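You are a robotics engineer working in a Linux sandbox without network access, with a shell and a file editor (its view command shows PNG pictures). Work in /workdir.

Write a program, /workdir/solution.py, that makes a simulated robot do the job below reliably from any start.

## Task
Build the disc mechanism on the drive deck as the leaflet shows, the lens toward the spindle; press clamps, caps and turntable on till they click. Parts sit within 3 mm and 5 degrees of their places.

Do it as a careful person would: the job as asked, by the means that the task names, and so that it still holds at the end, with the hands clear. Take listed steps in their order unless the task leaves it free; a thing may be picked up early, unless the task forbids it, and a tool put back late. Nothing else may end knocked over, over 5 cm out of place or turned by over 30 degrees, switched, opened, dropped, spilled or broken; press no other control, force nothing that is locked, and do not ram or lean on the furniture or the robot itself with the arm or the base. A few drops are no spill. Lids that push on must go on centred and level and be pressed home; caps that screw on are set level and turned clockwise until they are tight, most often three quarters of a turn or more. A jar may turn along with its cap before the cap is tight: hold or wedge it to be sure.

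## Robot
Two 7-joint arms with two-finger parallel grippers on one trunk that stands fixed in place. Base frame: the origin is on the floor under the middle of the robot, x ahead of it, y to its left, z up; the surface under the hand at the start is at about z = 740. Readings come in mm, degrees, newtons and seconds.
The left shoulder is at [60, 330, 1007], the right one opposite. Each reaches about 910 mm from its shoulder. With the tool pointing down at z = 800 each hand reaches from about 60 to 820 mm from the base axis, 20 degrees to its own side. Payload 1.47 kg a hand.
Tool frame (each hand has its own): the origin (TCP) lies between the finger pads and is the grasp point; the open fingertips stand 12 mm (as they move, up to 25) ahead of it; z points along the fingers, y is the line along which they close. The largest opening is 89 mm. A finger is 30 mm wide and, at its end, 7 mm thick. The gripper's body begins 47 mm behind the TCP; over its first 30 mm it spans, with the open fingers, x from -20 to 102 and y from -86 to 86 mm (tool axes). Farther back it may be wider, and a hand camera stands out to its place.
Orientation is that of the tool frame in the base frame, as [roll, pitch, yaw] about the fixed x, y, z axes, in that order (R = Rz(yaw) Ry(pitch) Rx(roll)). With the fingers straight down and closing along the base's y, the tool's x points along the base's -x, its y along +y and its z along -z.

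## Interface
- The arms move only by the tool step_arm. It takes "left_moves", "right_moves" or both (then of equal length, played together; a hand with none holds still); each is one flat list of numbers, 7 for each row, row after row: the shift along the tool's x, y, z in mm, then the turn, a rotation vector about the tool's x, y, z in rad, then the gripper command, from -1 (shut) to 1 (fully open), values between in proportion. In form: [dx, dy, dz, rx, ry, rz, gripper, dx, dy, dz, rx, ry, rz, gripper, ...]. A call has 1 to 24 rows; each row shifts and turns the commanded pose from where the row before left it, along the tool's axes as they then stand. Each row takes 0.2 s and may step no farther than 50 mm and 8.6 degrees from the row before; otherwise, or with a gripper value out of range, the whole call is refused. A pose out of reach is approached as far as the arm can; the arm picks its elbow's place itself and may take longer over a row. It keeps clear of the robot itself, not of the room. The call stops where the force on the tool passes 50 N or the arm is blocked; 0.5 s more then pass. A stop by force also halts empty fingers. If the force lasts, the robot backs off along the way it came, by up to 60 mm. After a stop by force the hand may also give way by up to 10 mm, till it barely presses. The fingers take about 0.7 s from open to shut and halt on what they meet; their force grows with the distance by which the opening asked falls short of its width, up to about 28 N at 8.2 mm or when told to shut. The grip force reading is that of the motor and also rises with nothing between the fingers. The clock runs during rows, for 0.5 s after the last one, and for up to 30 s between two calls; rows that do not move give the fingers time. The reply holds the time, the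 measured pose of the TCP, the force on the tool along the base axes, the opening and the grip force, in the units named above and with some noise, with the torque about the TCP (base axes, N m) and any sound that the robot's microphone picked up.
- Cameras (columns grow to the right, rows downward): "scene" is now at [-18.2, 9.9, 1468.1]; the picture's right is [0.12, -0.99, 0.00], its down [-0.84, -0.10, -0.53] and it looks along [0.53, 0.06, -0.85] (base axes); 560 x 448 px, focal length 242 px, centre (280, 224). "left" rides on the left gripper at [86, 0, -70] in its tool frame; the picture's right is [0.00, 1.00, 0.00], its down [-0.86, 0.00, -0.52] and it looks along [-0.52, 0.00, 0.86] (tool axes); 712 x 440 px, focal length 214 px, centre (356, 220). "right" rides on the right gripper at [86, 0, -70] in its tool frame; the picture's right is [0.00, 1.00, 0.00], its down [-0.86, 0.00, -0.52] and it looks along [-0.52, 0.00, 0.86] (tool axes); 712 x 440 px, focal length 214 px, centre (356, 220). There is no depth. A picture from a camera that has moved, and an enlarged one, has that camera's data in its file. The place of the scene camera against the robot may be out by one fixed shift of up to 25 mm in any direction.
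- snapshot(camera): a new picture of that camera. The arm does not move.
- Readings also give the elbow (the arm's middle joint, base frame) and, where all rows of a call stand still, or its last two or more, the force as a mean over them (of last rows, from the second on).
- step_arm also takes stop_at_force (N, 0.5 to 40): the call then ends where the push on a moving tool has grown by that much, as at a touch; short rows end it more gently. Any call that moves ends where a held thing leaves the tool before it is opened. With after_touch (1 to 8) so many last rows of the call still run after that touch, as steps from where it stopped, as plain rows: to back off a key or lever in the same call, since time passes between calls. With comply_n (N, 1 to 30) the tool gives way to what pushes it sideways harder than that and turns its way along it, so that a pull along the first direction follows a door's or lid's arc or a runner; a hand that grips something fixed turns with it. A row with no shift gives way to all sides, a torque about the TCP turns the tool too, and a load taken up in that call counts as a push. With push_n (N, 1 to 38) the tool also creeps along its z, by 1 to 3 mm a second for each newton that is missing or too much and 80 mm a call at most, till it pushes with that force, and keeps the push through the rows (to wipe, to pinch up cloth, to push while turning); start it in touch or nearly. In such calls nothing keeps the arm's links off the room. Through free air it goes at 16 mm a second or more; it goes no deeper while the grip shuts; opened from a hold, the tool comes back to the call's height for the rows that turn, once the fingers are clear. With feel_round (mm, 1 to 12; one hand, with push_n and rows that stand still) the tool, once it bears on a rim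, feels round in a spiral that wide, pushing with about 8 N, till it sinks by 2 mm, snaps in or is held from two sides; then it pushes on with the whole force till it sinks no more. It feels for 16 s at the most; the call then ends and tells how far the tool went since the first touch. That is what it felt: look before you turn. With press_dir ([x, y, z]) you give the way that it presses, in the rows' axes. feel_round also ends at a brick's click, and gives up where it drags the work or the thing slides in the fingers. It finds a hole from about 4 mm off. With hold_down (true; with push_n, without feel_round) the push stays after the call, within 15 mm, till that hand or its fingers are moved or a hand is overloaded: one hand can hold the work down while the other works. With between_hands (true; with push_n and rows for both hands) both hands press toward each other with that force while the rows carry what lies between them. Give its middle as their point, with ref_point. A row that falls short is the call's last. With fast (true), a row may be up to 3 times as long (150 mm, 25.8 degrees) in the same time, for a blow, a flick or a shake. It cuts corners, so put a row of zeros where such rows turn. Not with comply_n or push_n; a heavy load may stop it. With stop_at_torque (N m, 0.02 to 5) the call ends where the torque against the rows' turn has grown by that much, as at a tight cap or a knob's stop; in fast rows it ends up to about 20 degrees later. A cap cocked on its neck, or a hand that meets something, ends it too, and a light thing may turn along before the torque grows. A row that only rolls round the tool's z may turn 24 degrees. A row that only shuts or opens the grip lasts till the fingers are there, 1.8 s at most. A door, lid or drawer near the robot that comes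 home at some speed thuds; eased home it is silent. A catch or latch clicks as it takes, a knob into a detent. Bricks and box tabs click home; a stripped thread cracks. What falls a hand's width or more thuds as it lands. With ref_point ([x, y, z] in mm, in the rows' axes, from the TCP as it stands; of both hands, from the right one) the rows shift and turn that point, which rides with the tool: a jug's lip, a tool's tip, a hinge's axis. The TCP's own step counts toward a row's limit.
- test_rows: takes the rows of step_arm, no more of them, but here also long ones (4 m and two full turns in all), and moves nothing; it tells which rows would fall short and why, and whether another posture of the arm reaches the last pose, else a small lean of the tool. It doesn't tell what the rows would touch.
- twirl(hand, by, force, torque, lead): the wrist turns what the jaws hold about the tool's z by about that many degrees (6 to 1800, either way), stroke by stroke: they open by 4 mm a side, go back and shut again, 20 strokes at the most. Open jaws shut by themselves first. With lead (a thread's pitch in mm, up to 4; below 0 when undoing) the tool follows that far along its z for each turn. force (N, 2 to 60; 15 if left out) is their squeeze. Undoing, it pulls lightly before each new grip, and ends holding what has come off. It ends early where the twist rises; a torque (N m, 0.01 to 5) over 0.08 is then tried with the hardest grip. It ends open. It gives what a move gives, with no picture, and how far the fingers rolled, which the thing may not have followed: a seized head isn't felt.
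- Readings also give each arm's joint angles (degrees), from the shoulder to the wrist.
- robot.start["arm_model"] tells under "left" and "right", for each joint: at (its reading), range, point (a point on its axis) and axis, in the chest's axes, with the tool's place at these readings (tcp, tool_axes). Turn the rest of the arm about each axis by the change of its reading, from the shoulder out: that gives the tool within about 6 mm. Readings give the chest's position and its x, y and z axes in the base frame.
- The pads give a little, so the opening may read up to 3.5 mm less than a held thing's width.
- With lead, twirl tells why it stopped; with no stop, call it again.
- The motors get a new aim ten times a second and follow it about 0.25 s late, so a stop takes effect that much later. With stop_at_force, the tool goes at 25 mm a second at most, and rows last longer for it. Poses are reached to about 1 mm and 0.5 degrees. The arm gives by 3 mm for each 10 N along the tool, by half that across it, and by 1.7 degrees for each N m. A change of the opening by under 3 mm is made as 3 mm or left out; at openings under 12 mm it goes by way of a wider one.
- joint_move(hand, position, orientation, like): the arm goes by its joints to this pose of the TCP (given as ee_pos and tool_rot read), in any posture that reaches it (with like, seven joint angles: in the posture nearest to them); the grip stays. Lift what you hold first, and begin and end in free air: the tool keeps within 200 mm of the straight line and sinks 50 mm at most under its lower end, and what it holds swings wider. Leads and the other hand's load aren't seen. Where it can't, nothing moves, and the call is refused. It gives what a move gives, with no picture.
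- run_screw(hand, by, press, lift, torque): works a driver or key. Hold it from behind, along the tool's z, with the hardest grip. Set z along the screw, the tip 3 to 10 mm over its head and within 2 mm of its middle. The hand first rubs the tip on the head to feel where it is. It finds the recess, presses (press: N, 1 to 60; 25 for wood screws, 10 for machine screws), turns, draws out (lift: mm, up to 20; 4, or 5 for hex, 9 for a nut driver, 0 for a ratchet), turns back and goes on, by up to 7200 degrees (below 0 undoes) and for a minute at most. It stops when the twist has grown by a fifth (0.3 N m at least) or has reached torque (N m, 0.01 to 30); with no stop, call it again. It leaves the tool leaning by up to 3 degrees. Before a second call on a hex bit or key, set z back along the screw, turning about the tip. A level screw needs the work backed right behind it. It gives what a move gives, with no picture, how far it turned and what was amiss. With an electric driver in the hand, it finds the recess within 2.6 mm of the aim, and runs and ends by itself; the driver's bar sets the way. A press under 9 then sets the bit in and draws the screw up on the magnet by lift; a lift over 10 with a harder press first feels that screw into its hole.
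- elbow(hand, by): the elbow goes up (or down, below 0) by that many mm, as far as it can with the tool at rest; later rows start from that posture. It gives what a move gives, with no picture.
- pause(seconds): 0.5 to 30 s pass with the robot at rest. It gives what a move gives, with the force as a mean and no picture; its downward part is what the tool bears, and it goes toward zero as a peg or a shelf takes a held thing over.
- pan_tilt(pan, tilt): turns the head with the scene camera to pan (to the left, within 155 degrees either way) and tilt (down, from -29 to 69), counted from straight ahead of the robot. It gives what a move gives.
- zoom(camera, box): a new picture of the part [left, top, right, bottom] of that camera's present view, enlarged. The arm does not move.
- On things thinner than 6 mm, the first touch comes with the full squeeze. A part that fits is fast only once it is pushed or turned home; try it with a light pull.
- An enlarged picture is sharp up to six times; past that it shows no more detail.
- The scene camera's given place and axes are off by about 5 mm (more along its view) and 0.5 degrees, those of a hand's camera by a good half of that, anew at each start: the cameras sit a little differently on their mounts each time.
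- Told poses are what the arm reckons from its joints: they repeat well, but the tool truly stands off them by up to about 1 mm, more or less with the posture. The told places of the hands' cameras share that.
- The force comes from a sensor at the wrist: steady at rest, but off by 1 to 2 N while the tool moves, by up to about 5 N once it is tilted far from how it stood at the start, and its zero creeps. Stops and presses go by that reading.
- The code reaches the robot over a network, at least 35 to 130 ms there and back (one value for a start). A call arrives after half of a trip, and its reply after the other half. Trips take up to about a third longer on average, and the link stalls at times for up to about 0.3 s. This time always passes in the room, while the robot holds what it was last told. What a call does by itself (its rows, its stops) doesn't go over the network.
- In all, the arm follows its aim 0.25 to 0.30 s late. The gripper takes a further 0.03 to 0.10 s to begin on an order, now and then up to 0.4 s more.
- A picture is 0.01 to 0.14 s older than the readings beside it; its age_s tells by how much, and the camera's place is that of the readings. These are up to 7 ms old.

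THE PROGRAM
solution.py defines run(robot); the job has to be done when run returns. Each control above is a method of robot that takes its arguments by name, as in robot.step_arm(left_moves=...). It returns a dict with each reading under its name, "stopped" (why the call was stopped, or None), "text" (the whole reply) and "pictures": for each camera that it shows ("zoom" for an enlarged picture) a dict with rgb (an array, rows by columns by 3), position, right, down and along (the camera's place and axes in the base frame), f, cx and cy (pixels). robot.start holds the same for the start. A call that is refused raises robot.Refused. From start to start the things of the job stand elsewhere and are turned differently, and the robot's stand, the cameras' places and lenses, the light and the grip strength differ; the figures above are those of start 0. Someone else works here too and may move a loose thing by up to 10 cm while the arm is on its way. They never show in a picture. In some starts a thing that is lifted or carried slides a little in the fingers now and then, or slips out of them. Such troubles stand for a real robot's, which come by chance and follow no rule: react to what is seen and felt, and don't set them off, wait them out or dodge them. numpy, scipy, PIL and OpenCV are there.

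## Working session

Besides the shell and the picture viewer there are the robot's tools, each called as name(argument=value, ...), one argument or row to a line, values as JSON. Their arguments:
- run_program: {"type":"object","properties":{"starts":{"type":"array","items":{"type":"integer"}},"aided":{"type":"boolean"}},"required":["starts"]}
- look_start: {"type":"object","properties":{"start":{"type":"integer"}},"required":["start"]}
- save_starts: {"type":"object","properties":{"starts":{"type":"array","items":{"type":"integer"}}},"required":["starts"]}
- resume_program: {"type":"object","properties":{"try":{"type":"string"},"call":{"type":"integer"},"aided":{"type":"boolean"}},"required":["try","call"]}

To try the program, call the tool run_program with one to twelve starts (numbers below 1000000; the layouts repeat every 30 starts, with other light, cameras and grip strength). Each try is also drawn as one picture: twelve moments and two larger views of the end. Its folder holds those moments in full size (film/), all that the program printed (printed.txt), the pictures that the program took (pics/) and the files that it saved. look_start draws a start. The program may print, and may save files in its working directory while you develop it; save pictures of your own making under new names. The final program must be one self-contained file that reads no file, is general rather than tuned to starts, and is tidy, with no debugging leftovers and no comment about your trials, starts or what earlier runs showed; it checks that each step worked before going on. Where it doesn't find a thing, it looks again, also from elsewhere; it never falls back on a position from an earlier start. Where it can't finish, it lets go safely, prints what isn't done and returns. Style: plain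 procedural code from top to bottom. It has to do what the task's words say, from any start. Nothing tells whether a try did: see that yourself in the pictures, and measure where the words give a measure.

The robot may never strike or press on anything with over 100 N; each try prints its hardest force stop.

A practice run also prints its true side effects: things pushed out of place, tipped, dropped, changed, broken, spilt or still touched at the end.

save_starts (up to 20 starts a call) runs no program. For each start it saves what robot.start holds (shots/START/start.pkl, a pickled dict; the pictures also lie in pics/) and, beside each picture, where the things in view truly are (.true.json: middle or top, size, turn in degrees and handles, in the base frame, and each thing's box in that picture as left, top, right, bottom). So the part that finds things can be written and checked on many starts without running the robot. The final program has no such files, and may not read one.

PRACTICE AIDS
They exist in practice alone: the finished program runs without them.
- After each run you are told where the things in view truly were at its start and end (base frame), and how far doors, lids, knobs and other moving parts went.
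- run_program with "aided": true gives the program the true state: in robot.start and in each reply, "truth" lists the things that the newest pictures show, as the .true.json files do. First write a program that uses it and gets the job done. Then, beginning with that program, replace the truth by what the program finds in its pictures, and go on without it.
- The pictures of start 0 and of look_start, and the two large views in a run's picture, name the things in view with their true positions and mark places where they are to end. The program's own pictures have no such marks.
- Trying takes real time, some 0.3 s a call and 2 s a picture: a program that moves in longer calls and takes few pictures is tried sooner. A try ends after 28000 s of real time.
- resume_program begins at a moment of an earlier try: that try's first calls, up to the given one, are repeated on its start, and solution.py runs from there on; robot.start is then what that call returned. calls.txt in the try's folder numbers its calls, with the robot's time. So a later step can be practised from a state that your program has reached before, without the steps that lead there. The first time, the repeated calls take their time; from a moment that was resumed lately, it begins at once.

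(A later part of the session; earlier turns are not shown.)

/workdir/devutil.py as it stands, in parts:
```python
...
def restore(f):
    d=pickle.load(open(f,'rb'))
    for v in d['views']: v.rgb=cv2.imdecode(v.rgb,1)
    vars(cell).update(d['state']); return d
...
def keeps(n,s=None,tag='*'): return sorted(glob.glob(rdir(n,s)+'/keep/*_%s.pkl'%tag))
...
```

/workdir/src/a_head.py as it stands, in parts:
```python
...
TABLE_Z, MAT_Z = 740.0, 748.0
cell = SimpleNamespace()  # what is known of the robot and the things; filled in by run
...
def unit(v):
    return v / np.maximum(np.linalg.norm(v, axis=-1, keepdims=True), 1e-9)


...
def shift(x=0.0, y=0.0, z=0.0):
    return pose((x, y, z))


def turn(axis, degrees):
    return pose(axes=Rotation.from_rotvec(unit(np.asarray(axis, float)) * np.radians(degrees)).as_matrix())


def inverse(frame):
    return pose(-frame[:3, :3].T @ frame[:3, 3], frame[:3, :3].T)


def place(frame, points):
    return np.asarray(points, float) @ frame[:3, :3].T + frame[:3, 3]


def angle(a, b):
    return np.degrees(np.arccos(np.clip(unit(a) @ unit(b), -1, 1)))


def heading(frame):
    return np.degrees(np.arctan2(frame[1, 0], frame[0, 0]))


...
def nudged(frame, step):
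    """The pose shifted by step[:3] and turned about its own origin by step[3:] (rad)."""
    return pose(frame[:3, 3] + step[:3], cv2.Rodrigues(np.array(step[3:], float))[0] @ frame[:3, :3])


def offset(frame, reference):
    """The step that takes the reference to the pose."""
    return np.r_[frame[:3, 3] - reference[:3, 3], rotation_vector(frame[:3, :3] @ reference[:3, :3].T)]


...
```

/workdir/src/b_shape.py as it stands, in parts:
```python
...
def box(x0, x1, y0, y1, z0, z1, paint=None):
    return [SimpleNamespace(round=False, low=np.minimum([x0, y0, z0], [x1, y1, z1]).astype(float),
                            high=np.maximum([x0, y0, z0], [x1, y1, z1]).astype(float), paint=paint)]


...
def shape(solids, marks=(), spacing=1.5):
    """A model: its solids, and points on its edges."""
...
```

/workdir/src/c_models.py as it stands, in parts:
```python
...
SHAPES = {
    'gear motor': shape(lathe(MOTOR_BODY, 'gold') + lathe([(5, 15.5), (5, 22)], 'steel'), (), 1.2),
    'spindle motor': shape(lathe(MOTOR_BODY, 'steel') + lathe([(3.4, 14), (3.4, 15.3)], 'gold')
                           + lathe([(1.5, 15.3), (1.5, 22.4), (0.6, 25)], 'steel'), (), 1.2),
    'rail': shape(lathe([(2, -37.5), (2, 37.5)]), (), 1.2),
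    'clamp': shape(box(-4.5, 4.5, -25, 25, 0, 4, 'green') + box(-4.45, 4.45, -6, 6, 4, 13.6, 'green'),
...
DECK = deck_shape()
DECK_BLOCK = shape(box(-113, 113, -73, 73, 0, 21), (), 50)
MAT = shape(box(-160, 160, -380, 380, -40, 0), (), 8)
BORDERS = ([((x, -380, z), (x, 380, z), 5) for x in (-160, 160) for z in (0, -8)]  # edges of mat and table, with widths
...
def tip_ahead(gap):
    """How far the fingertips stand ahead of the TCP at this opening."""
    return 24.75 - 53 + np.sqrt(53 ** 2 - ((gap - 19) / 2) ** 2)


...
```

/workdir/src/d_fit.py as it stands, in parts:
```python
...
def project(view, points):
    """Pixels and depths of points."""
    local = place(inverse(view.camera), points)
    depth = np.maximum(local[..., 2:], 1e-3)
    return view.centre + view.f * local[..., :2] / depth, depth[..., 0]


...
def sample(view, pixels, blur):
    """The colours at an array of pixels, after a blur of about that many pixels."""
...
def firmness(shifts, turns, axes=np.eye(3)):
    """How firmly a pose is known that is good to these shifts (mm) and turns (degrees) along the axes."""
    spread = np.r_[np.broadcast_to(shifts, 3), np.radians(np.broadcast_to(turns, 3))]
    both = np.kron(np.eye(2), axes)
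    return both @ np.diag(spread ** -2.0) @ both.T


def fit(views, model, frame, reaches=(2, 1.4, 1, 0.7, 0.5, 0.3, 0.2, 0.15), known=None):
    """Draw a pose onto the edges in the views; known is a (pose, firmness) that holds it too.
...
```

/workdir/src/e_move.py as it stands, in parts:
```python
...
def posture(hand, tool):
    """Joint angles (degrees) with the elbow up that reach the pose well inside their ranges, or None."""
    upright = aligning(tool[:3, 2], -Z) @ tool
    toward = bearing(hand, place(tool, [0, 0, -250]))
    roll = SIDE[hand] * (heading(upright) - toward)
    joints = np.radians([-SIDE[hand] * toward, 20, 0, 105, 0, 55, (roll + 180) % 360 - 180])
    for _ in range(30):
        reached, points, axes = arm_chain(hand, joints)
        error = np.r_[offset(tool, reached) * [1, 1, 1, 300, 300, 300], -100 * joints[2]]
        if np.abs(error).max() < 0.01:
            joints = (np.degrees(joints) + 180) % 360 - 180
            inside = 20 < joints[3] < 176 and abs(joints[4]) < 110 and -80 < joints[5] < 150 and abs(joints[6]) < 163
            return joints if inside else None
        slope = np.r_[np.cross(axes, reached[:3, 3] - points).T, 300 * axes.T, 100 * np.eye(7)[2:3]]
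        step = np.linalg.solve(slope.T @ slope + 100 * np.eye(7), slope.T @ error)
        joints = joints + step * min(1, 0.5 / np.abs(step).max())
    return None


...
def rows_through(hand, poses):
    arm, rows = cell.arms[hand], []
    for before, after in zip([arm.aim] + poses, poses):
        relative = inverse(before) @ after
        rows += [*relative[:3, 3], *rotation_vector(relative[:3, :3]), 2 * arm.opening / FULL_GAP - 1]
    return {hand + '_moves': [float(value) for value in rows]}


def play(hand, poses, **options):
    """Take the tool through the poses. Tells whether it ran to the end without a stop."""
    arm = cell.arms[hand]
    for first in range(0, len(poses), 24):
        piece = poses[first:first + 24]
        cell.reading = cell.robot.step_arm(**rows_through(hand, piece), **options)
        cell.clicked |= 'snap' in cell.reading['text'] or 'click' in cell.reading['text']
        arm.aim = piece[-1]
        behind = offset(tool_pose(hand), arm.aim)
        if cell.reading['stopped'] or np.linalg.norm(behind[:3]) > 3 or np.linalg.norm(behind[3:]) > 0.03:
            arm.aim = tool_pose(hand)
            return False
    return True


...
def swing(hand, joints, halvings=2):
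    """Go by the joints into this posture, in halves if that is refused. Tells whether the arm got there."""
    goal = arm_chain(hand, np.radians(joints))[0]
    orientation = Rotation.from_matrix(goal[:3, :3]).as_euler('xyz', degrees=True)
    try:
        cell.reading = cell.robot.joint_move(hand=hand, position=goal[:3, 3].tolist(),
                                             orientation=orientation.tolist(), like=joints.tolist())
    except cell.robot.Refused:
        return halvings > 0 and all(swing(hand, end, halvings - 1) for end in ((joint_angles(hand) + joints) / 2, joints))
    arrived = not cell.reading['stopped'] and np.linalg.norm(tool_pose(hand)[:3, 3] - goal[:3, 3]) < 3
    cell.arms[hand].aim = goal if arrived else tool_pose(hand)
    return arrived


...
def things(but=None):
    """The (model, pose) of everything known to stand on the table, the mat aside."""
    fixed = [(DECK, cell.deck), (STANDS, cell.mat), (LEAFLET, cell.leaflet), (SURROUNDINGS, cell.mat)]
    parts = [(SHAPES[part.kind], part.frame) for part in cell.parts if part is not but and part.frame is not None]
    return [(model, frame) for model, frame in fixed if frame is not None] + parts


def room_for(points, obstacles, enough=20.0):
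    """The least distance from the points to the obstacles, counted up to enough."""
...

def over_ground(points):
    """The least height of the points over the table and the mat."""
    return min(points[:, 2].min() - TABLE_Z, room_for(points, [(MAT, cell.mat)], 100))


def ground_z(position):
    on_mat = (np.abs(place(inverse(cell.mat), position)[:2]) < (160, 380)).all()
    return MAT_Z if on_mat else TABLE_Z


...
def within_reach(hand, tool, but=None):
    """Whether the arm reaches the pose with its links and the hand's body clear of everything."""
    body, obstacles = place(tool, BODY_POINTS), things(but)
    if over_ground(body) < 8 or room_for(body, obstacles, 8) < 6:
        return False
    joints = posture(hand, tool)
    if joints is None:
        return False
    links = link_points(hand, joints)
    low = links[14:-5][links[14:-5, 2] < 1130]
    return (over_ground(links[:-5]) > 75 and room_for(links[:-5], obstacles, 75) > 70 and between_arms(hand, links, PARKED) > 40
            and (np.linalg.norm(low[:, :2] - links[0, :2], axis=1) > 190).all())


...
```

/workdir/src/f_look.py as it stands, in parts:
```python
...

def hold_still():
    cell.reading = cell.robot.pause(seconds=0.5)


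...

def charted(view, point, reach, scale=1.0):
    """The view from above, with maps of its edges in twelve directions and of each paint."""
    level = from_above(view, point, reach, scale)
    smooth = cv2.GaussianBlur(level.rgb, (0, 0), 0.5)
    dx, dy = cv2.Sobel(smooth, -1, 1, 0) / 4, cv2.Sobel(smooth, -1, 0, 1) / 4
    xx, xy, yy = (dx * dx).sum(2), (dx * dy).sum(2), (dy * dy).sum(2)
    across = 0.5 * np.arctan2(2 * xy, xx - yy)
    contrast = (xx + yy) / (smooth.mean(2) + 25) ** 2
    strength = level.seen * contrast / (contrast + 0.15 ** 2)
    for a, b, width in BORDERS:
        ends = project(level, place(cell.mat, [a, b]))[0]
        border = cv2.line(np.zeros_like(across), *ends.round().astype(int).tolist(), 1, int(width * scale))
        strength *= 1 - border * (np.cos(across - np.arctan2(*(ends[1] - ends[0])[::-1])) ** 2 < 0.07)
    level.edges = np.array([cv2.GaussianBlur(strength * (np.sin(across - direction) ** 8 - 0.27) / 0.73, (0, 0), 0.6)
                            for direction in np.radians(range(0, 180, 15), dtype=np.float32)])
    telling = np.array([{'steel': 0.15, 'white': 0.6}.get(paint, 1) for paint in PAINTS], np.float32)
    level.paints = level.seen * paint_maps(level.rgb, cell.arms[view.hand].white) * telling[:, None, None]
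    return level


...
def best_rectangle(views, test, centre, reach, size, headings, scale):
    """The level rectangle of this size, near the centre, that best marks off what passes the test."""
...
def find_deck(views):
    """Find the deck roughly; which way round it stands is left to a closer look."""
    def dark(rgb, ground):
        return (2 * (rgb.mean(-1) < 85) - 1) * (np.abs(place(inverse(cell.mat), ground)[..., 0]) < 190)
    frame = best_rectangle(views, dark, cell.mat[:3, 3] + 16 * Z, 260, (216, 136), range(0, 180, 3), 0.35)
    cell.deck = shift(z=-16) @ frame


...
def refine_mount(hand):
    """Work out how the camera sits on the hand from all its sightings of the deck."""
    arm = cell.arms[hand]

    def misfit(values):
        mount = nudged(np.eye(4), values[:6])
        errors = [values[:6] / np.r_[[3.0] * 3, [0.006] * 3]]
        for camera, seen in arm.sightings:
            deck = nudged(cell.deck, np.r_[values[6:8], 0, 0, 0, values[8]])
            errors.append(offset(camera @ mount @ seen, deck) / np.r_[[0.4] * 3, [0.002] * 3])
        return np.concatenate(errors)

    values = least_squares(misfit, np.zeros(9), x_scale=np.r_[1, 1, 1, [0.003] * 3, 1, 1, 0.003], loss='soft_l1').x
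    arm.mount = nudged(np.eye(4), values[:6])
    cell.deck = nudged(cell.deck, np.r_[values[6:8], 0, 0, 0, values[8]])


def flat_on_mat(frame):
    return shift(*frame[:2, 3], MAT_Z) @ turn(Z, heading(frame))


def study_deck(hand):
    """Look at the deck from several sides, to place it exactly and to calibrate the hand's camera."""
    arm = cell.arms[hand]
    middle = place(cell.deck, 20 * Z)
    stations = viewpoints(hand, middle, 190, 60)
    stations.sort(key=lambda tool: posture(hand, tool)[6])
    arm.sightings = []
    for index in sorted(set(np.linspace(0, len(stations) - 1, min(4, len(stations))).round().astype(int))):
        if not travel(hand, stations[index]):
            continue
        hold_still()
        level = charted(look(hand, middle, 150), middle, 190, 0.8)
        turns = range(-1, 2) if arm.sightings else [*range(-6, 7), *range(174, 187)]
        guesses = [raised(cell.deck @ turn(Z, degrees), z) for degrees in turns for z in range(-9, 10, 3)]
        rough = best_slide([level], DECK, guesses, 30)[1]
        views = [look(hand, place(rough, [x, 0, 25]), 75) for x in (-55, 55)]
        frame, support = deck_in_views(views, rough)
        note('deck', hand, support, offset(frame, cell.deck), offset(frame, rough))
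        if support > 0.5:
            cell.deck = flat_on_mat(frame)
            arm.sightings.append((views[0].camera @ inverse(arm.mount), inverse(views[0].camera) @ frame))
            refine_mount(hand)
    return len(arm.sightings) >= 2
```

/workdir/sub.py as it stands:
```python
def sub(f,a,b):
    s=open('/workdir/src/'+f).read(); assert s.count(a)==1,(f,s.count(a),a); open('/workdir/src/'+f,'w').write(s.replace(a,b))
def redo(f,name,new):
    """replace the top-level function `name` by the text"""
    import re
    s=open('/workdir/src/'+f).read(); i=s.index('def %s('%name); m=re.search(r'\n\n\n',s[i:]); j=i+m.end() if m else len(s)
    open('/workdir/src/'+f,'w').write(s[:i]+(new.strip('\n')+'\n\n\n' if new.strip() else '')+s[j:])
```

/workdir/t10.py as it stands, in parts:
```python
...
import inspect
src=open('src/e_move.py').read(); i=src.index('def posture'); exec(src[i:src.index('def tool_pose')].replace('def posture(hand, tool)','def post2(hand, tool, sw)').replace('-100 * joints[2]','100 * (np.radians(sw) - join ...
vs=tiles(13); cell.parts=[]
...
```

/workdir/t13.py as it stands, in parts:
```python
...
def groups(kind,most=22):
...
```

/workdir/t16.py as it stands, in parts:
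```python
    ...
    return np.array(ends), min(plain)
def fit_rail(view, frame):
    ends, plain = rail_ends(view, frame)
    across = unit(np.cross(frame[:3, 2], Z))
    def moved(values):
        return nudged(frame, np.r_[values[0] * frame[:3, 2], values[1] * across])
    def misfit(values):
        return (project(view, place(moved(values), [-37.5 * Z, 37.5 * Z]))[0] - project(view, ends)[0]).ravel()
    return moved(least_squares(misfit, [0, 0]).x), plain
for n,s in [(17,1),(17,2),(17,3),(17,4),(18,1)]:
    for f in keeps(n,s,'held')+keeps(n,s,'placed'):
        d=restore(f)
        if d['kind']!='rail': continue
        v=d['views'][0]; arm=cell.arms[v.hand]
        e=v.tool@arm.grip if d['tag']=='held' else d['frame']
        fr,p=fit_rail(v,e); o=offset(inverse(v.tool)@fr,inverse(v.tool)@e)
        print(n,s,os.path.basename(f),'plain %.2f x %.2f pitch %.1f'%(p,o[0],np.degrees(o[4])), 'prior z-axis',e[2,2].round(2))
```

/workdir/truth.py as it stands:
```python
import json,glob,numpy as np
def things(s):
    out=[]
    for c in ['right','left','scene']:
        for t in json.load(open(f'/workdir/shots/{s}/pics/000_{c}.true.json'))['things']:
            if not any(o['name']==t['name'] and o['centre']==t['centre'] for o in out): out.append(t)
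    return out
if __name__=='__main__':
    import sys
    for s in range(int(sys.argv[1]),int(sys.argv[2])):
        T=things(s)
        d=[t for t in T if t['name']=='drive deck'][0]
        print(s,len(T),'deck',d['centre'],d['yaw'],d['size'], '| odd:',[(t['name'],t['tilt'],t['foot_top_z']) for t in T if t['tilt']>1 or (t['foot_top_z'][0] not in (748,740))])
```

```bash
cd /workdir && export OMP_NUM_THREADS=1 OPENBLAS_NUM_THREADS=1; cat > t17.py <<'E'
from devutil import *
def held_pose(view, kind, tool, grip, width):
    model = SHAPES[kind]
    pad = shift(z=tip_ahead(width) - 4)
    firm = fit([view], model, tool @ grip, known=(tool @ grip, firmness((1.5, 0.5, 0.1), (0.1, 0.3, 0.1), tool[:3, :3])))
    slid = []
    for x, z, pitch in ((0, 0, 0), (0, 4, 0), (0, -4, 0), (4, 0, 0), (-4, 0, 0), (0, 8, 0), (0, 0, 12), (0, 0, -12), (0, 0, 25), (0, 0, -25)):
        guess = tool @ shift(x, 0, z) @ pad @ turn(Y, pitch) @ inverse(pad) @ grip
        slid.append(fit([view], model, guess, known=(guess, firmness((2, 0.5, 0.7), (0.1, 3, 0.1), tool[:3, :3]))))
    return firm, max(slid, key=lambda e: e[1])
import collections
D=collections.defaultdict(list)
for n,s in [(17,1),(17,2),(17,3),(17,4),(18,1)]:
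    for f in keeps(n,s,'held'):
        d=restore(f)
        if d['kind']=='rail': continue
        v=d['views'][0]; arm=cell.arms[v.hand]
        a,b=held_pose(v,d['kind'],v.tool,arm.grip,arm.width)
        o=[offset(inverse(v.tool)@x[0],arm.grip) for x in (a,b)]
        wrong=shift(z=-4)@arm.grip
        c,e=held_pose(v,d['kind'],v.tool,wrong,arm.width); o2=offset(inverse(v.tool)@e[0],inverse(v.tool)@a[0])
        D[d['kind']].append('%d/%s %.2f(%.1f %.1f) %+.2f(%.1f %.1f %.0f) | %+.2f(%.1f %.1f %.0f)'%(s,os.path.basename(f)[:3],a[1],*o[0][:2],b[1]-a[1],o[1][0],o[1][2],np.degrees(o[1][4]),e[1]-c[1],o2[0],o2[2],np.degrees(o2[4])))
for k in D: print(k); print('\n'.join('   '+'    '.join(D[k][i:i+2]) for i in range(0,len(D[k]),2)))
E
python3 t17.py
```

```text
gear motor
   1/012 0.77(0.1 0.4) +0.01(-0.2 0.2 -0) | +0.30(-0.3 0.2 -0)    1/019 0.80(-0.3 0.2) +0.02(-0.5 0.3 0) | +0.31(-0.2 0.3 0)
   2/012 0.80(0.0 -0.1) +0.00(-0.2 0.3 -0) | +0.32(-0.1 0.1 0)    2/019 0.77(0.9 -0.1) +0.03(0.8 -0.0 -1) | +0.44(-0.1 -0.0 -1)
   2/021 0.71(-0.0 -0.1) +0.08(0.5 -0.4 1) | +0.41(0.6 -0.4 1)    2/023 0.68(0.4 -0.1) +0.11(1.1 -0.5 1) | +0.16(0.7 -0.5 1)
   2/027 0.75(-0.2 -0.1) +0.00(-0.1 -0.1 0) | +0.24(0.1 -0.1 0)    3/012 0.78(0.2 0.3) +0.02(0.0 0.3 0) | +0.38(-0.2 0.2 -0)
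   3/019 0.76(-1.2 0.2) +0.04(-0.8 -0.5 0) | +0.20(0.4 -0.4 0)    3/021 0.73(0.3 0.2) +0.09(0.8 -0.3 1) | +0.18(0.5 -0.3 1)
   3/023 0.65(0.2 0.2) +0.16(1.0 -0.5 2) | +0.15(0.8 -0.5 1)    3/027 0.82(0.3 0.2) -0.00(0.3 0.1 0) | +0.27(-0.0 0.1 0)
   3/029 0.73(0.4 0.3) +0.08(0.8 -0.2 1) | +0.18(0.4 -0.2 1)    3/031 0.71(0.2 -0.0) +0.11(0.8 -0.4 1) | +0.18(0.6 -0.3 1)
   3/035 0.76(-0.4 0.1) +0.03(-0.1 -0.4 -0) | +0.21(0.3 -0.4 -0)    3/037 0.64(0.7 -0.3) +0.15(1.2 -0.1 2) | +0.19(0.6 -0.1 2)
   3/039 0.64(0.1 0.0) +0.16(1.1 -0.6 2) | +0.15(0.9 -0.6 2)    3/043 0.79(0.7 0.1) +0.01(0.9 -0.1 0) | +0.24(0.0 0.0 0)
   3/045 0.66(2.2 0.0) +0.14(0.2 3.2 1) | +0.48(-2.0 3.2 1)    4/012 0.82(0.1 -0.1) +0.00(0.1 -0.0 -0) | +0.35(-0.1 -0.0 -0)
   4/014 0.52(-0.2 -0.2) +0.29(1.3 -0.6 7) | +0.24(1.2 -0.4 6)    4/016 0.62(0.4 -0.1) +0.15(1.3 -0.4 2) | +0.42(0.9 -0.4 2)
   4/020 0.79(0.2 -0.0) +0.00(0.1 0.1 0) | +0.46(-0.1 0.1 -0)    4/027 0.83(0.1 -0.0) -0.00(0.0 0.1 -0) | +0.28(-0.1 0.1 -0)
   4/029 0.78(0.3 0.0) +0.02(0.6 -0.3 1) | +0.18(0.3 -0.3 0)    1/004 0.79(0.3 0.2) +0.01(-0.1 0.3 -0) | +0.31(-0.2 0.2 -0)
   1/011 0.81(-0.1 -0.1) +0.03(-0.5 0.4 -0) | +0.32(-0.3 0.4 -0)
spindle motor
   1/026 0.75(0.1 -0.1) +0.00(-0.2 0.4 0) | +0.23(-0.1 0.2 0)    1/028 0.73(0.1 -0.1) +0.03(0.5 -0.3 1) | +0.17(0.4 -0.3 1)
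   2/034 0.73(-0.3 0.1) +0.07(0.2 -0.6 0) | +0.24(0.5 -0.6 0)    3/052 0.86(0.1 0.0) +0.00(0.1 0.0 0) | +0.32(0.0 0.0 0)
   3/054 0.73(-0.5 0.2) +0.13(0.1 -0.2 2) | +0.23(0.5 -0.2 1)    4/036 0.74(-0.9 -0.2) +0.12(-0.2 -0.8 0) | +0.29(0.7 -0.7 0)
   1/018 0.80(0.4 0.3) +0.04(0.1 0.5 0) | +0.39(-0.4 0.4 0)
clamp
   1/055 0.81(-0.2 0.1) -0.01(-0.4 0.1 -0) | +0.27(-0.2 0.1 -0)    1/064 0.67(0.6 -0.1) +0.06(-0.1 0.7 0) | +0.40(-0.7 0.6 0)
   2/071 0.62(-0.6 -0.7) +0.07(-2.5 -0.1 -11) | +0.18(-0.1 0.1 -0)    2/080 0.69(-0.2 -0.3) +0.03(-0.2 0.1 1) | +0.23(-0.0 0.0 0)
   2/084 0.58(0.5 -0.2) +0.09(0.5 0.4 1) | +0.30(0.0 0.4 1)    3/096 0.74(0.3 -0.0) +0.03(0.0 0.3 0) | +0.38(-0.2 0.3 0)
   3/105 0.69(-0.1 0.2) +0.01(-0.4 0.3 -0) | +0.26(-0.2 0.3 -0)    4/063 0.71(0.2 -0.2) +0.03(0.1 0.2 0) | +0.37(-0.1 0.2 0)
   4/082 0.74(0.2 0.0) +0.02(-0.1 0.4 -0) | +0.33(-0.3 0.3 -0)    4/086 0.63(0.2 -0.1) +0.01(0.1 0.2 0) | +0.25(-0.1 0.2 0)
   4/090 0.40(0.5 0.1) +0.16(3.0 -0.2 15) | +0.23(3.5 -3.5 3)    1/041 0.77(-0.3 -0.0) +0.02(-0.8 0.4 0) | +0.29(-0.2 0.2 -0)
   1/050 0.73(0.8 0.1) +0.04(0.3 0.6 -0) | +0.43(-0.5 0.5 -0)
pickup
   1/071 0.70(0.2 0.4) -0.01(0.1 0.2 0) | +0.25(-0.1 0.2 0)    2/091 0.63(0.3 -0.2) -0.01(0.5 -0.1 1) | +0.29(0.3 -0.1 1)
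   3/112 0.71(0.1 0.1) +0.02(0.2 -0.2 -1) | +0.33(0.0 -0.2 -0)    1/057 0.73(0.9 0.0) +0.04(1.2 -0.1 1) | +0.30(0.3 -0.1 1)
cream gear
   1/078 0.51(1.4 0.2) +0.18(0.8 1.1 0) | +0.36(-0.6 0.9 -0)    2/098 0.53(0.3 0.1) -0.01(0.4 -0.2 -0) | +0.27(0.1 -0.1 -0)
   3/119 0.67(0.1 0.1) -0.05(0.5 0.1 1) | +0.30(0.3 0.1 1)    1/064 0.44(0.5 -0.0) +0.14(0.3 -0.0 2) | +0.25(-0.2 -0.1 2)
orange gear
   1/085 0.66(-0.3 0.4) -0.04(0.1 -0.3 1) | +0.20(0.4 -0.3 1)    2/107 0.55(0.2 0.1) +0.07(0.9 -0.6 1) | +0.22(0.7 -0.6 1)
   3/126 0.70(-0.0 0.2) +0.01(0.2 -0.3 0) | +0.30(0.2 -0.2 0)    1/071 0.67(0.2 -0.0) +0.01(0.7 -0.3 1) | +0.25(0.5 -0.3 1)
white gear
   1/092 0.55(-0.1 -0.0) -0.03(0.2 0.3 2) | +0.24(4.9 -5.0 1)    2/114 0.52(-0.1 -0.1) -0.02(0.7 -0.0 3) | +0.21(0.9 -0.0 3)
   3/133 0.73(0.5 -0.0) -0.08(1.0 0.1 2) | +0.26(0.5 0.1 2)    1/078 0.42(0.1 -0.1) +0.06(0.4 -3.2 6) | +0.17(4.4 -4.9 0)
blue gear
   1/099 0.79(-0.5 0.3) -0.01(-0.2 -0.1 1) | +0.38(0.3 -0.1 1)    2/121 0.72(-0.3 -0.0) -0.00(0.2 -0.2 1) | +0.35(0.4 -0.2 1)
   3/140 0.77(0.0 -0.1) -0.04(0.5 -0.3 1) | +0.35(0.5 -0.3 2)    1/085 0.73(0.4 0.3) +0.02(0.6 0.2 1) | +0.33(0.1 0.1 1)
cap
   1/106 0.88(0.2 0.1) +0.01(0.1 0.1 -0) | +0.47(-0.1 0.1 -0)    1/113 0.90(-0.2 0.0) +0.00(-0.6 0.4 -0) | +0.24(-0.1 0.1 -0)
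   2/128 0.88(-1.1 -0.1) +0.02(-1.0 -0.2 -0) | +0.36(0.1 -0.2 -0)    2/135 0.80(-0.3 -0.0) +0.04(-0.9 0.5 -1) | +0.35(-0.3 0.2 -0)
   3/147 0.89(-0.2 -0.0) +0.02(-0.7 0.4 -0) | +0.38(-0.2 0.2 -0)    1/092 0.88(0.5 0.1) +0.03(0.1 0.3 -0) | +0.44(-0.4 0.3 -0)
   1/099 0.90(-0.9 0.1) +0.01(-1.3 0.3 -0) | +0.22(-0.1 0.1 -0)
turntable
   1/120 0.76(-0.3 0.2) +0.04(-0.4 -0.2 -1) | +0.41(-0.1 -0.2 -1)    2/142 0.63(0.1 0.1) +0.15(-0.6 0.3 -3) | +0.44(-0.7 0.3 -3)
   1/106 0.70(0.7 -0.0) +0.05(0.3 0.3 -1) | +0.33(-0.4 0.2 -1)
```

```bash
cd /workdir && cp -r src v/src_018 && cat > /tmp/e1.py <<'E'
import sys; sys.path.insert(0,'/workdir')
from sub import *
# ---- models
sub('c_models.py',"DECK_BLOCK = shape(box(-113, 113, -73, 73, 0, 21), (), 50)\n",
"""DECK_TOP = shape(box(-105.6, 105.6, -65.7, 65.7, 0, 20), (), 50)  # counts as ground, which fingertips may touch
DECK_BODY = shape(box(-112, 112, -72, 72, 0, 8) + box(-106, 106, -66, 66, 8, 17) + DECK.solids[2:], (), 50)
DECK_BLOCK = shape(box(-113, 113, -73, 73, 0, 21), (), 50)
DECK_LEVELS = (20, 26, 32, 39, 45, 51, 58)  # heights at which a stray part may lie on the deck
""")
# ---- fitting
s=open('/workdir/src/d_fit.py').read().rstrip('\n')+'''


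def fit_rail(view, frame):
    """Shift and tilt a rail onto its bright ends over the dark deck. Gives the pose, and how plain the ends are."""
    steps = np.arange(-62, 62, 0.25)
    axis = place(frame, np.outer(steps, Z))
    across = unit(np.cross(frame[:3, 2], frame[:3, 3] - view.camera[:3, 3]))
    band = axis[:, None] + np.outer(np.linspace(-1.2, 1.2, 7), across)
    light = np.log(sample(view, project(view, band)[0], 0.7).max((1, 2)) + 40)
    rise = 7.5 * ndimage.gaussian_filter1d(light, 3, order=1)
    ends, plain = [], []
    for side in (-1, 1):
        best = (-side * rise * np.exp(-0.5 * ((steps - side * 38.5) / 14) ** 2)).argmax()
        slant = np.radians(angle(axis[best] - view.camera[:3, 3], side * frame[:3, 2]))
        ends.append(axis[best] - side * 1.8 * max(1 / np.tan(slant), 0) * frame[:3, 2])
        plain.append(-side * rise[best])

    def moved(values):
        return nudged(frame, np.r_[values[0] * frame[:3, 2], values[1] * across])

    def misfit(values):
        return (project(view, place(moved(values), [-37.5 * Z, 37.5 * Z]))[0] - project(view, ends)[0]).ravel()

    return moved(least_squares(misfit, [0, 0]).x), min(plain)


'''
open('/workdir/src/d_fit.py','w').write(s)
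# ---- moving
sub('e_move.py',"20 < joints[3] < 176","20 < joints[3] < 178")
sub('e_move.py',"axis=1) > 190).all())","axis=1) > 150).all())")
sub('e_move.py','''def play(hand, poses, **options):''','''def heed(reading):
    cell.reading = reading
    cell.clicked |= 'snap' in reading['text'] or 'click' in reading['text']


def hold_still():
    heed(cell.robot.pause(seconds=0.5))


def play(hand, poses, **options):''')
sub('e_move.py','''        cell.reading = cell.robot.step_arm(**rows_through(hand, piece), **options)
        cell.clicked |= 'snap' in cell.reading['text'] or 'click' in cell.reading['text']
''','''        heed(cell.robot.step_arm(**rows_through(hand, piece), **options))
''')
sub('e_move.py','''        cell.reading = cell.robot.joint_move(hand=hand, position=goal[:3, 3].tolist(),
                                             orientation=orientation.tolist(), like=joints.tolist())
''','''        heed(cell.robot.joint_move(hand=hand, position=goal[:3, 3].tolist(), orientation=orientation.tolist(), like=joints.tolist()))
''')
redo('f_look.py','hold_still','')
sub('e_move.py',"fixed = [(DECK, cell.deck),","fixed = [(DECK_BODY, cell.deck),")
redo('e_move.py','over_ground','''
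def over_ground(points):
    """The least height of the points over the table, the mat and the deck's top."""
    grounds = [(model, frame) for model, frame in ((MAT, cell.mat), (DECK_TOP, cell.deck)) if frame is not None]
    return min(points[:, 2].min() - TABLE_Z, room_for(points, grounds, 100))
''')
redo('e_move.py','ground_z','')
# ---- looking
sub('f_look.py','''def charted(view, point, reach, scale=1.0):
    """The view from above, with maps of its edges in twelve directions and of each paint."""''',
'''def charted(view, point, reach, scale=1.0, haze=25):
    """The view from above, with maps of its edges in twelve directions and of each paint; haze hides dark edges."""''')
sub('f_look.py',"(smooth.mean(2) + 25) ** 2","(smooth.mean(2) + haze) ** 2")
redo('f_look.py','flat_on_mat','''
def put_deck(frame):
    """Take this pose, set flat on the mat, as the deck's; the parts in their seats go with it."""
    cell.deck = shift(*frame[:2, 3], MAT_Z) @ turn(Z, heading(frame))
    for part in cell.parts:
        if part.seat is not None:
            part.frame = cell.deck @ part.seat
''')
sub('f_look.py',"cell.deck = flat_on_mat(frame)","put_deck(frame)")
sub('f_look.py',"    cell.deck = nudged(cell.deck, np.r_[values[6:8], 0, 0, 0, values[8]])\n\n","    put_deck(nudged(cell.deck, np.r_[values[6:8], 0, 0, 0, values[8]]))\n\n")
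sub('f_look.py','''    frame = best_rectangle(views, dark, cell.mat[:3, 3] + 16 * Z, 260, (216, 136), range(0, 180, 3), 0.35)
    cell.deck = shift(z=-16) @ frame
''','''    put_deck(best_rectangle(views, dark, cell.mat[:3, 3] + 16 * Z, 260, (216, 136), range(0, 180, 3), 0.35))
''')
E
python3 /tmp/e1.py; python3 - <<'E'
import sys; sys.path.insert(0,'/workdir')
from truth import things
print([tuple(int(v) for v in [t for t in things(s) if t['name']=='drive deck'][0]['centre'][:2]) for s in range(20)])
import glob,re,collections
D=collections.defaultdict(list)
for f in glob.glob('/workdir/runs/01[578]*/log.txt'):
    for l in open(f):
        m=re.search(r'examine ([a-z ]+) (\S+) (\S+) (\S+)',l)
        if m: D[m[1]].append('%.1f/%.2f/%.1f'%tuple(map(float,m.groups()[1:])))
for k in D: print(k,' '.join(sorted(D[k],key=lambda x:float(x.split('/')[0]))[:7]))
E
```

```text
[(452, -7), (535, 37), (577, 49), (490, 187), (482, 95), (611, -72), (476, 24), (526, 37), (436, 138), (512, 1), (466, -49), (623, -14), (403, 24), (545, -86), (493, 68), (583, -28), (424, -32), (584, -41), (569, -58), (463, -85)]
rail 4.3/0.60/1.0 4.3/0.77/1.0 4.7/0.50/1.0 5.0/0.57/1.0 5.1/0.57/1.0 5.3/0.54/1.0 5.3/0.61/1.0
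clamp -1.8/0.06/0.0 2.0/0.31/0.5 5.6/0.43/0.9 5.6/0.57/1.0 5.6/0.67/1.0 5.8/0.45/0.9 6.3/0.76/0.9
pickup 6.6/0.45/0.8 7.3/0.64/1.0 7.8/0.55/1.0 7.9/0.64/0.9 8.0/0.59/1.0
cream gear 8.0/0.72/0.9 8.4/0.74/1.0 8.4/0.75/1.0 8.8/0.60/1.0 9.3/0.58/1.0
orange gear 9.1/0.58/1.0 9.5/0.71/1.0 9.9/0.71/1.0 10.0/0.67/1.0 10.0/0.52/1.0 10.9/0.63/1.0
white gear 6.3/0.69/0.9 6.4/0.64/1.0 6.4/0.73/0.9 6.6/0.58/0.9 7.0/0.46/0.9
blue gear 6.5/0.68/0.8 6.8/0.60/0.8 8.3/0.54/1.0 8.3/0.69/1.0 8.7/0.64/1.0
cap 6.0/0.68/0.7 6.0/0.44/0.8 6.0/0.45/0.8 7.8/0.58/0.9 7.9/0.67/0.9 8.0/0.79/0.9 8.1/0.74/0.9
turntable 8.9/0.59/0.9 9.2/0.54/0.9 9.2/0.67/0.8 9.3/0.68/0.9 9.3/0.61/0.9 9.4/0.62/0.9 9.5/0.56/0.9
gear motor 5.6/0.61/0.6 6.2/0.68/0.6 6.2/0.68/0.6 6.3/0.63/0.9 6.3/0.68/0.6 6.4/0.66/0.7 6.8/0.69/0.7
spindle motor 4.8/0.63/0.9 4.9/0.72/0.6 5.1/0.75/0.6 5.2/0.50/0.9 5.4/0.79/0.9
```

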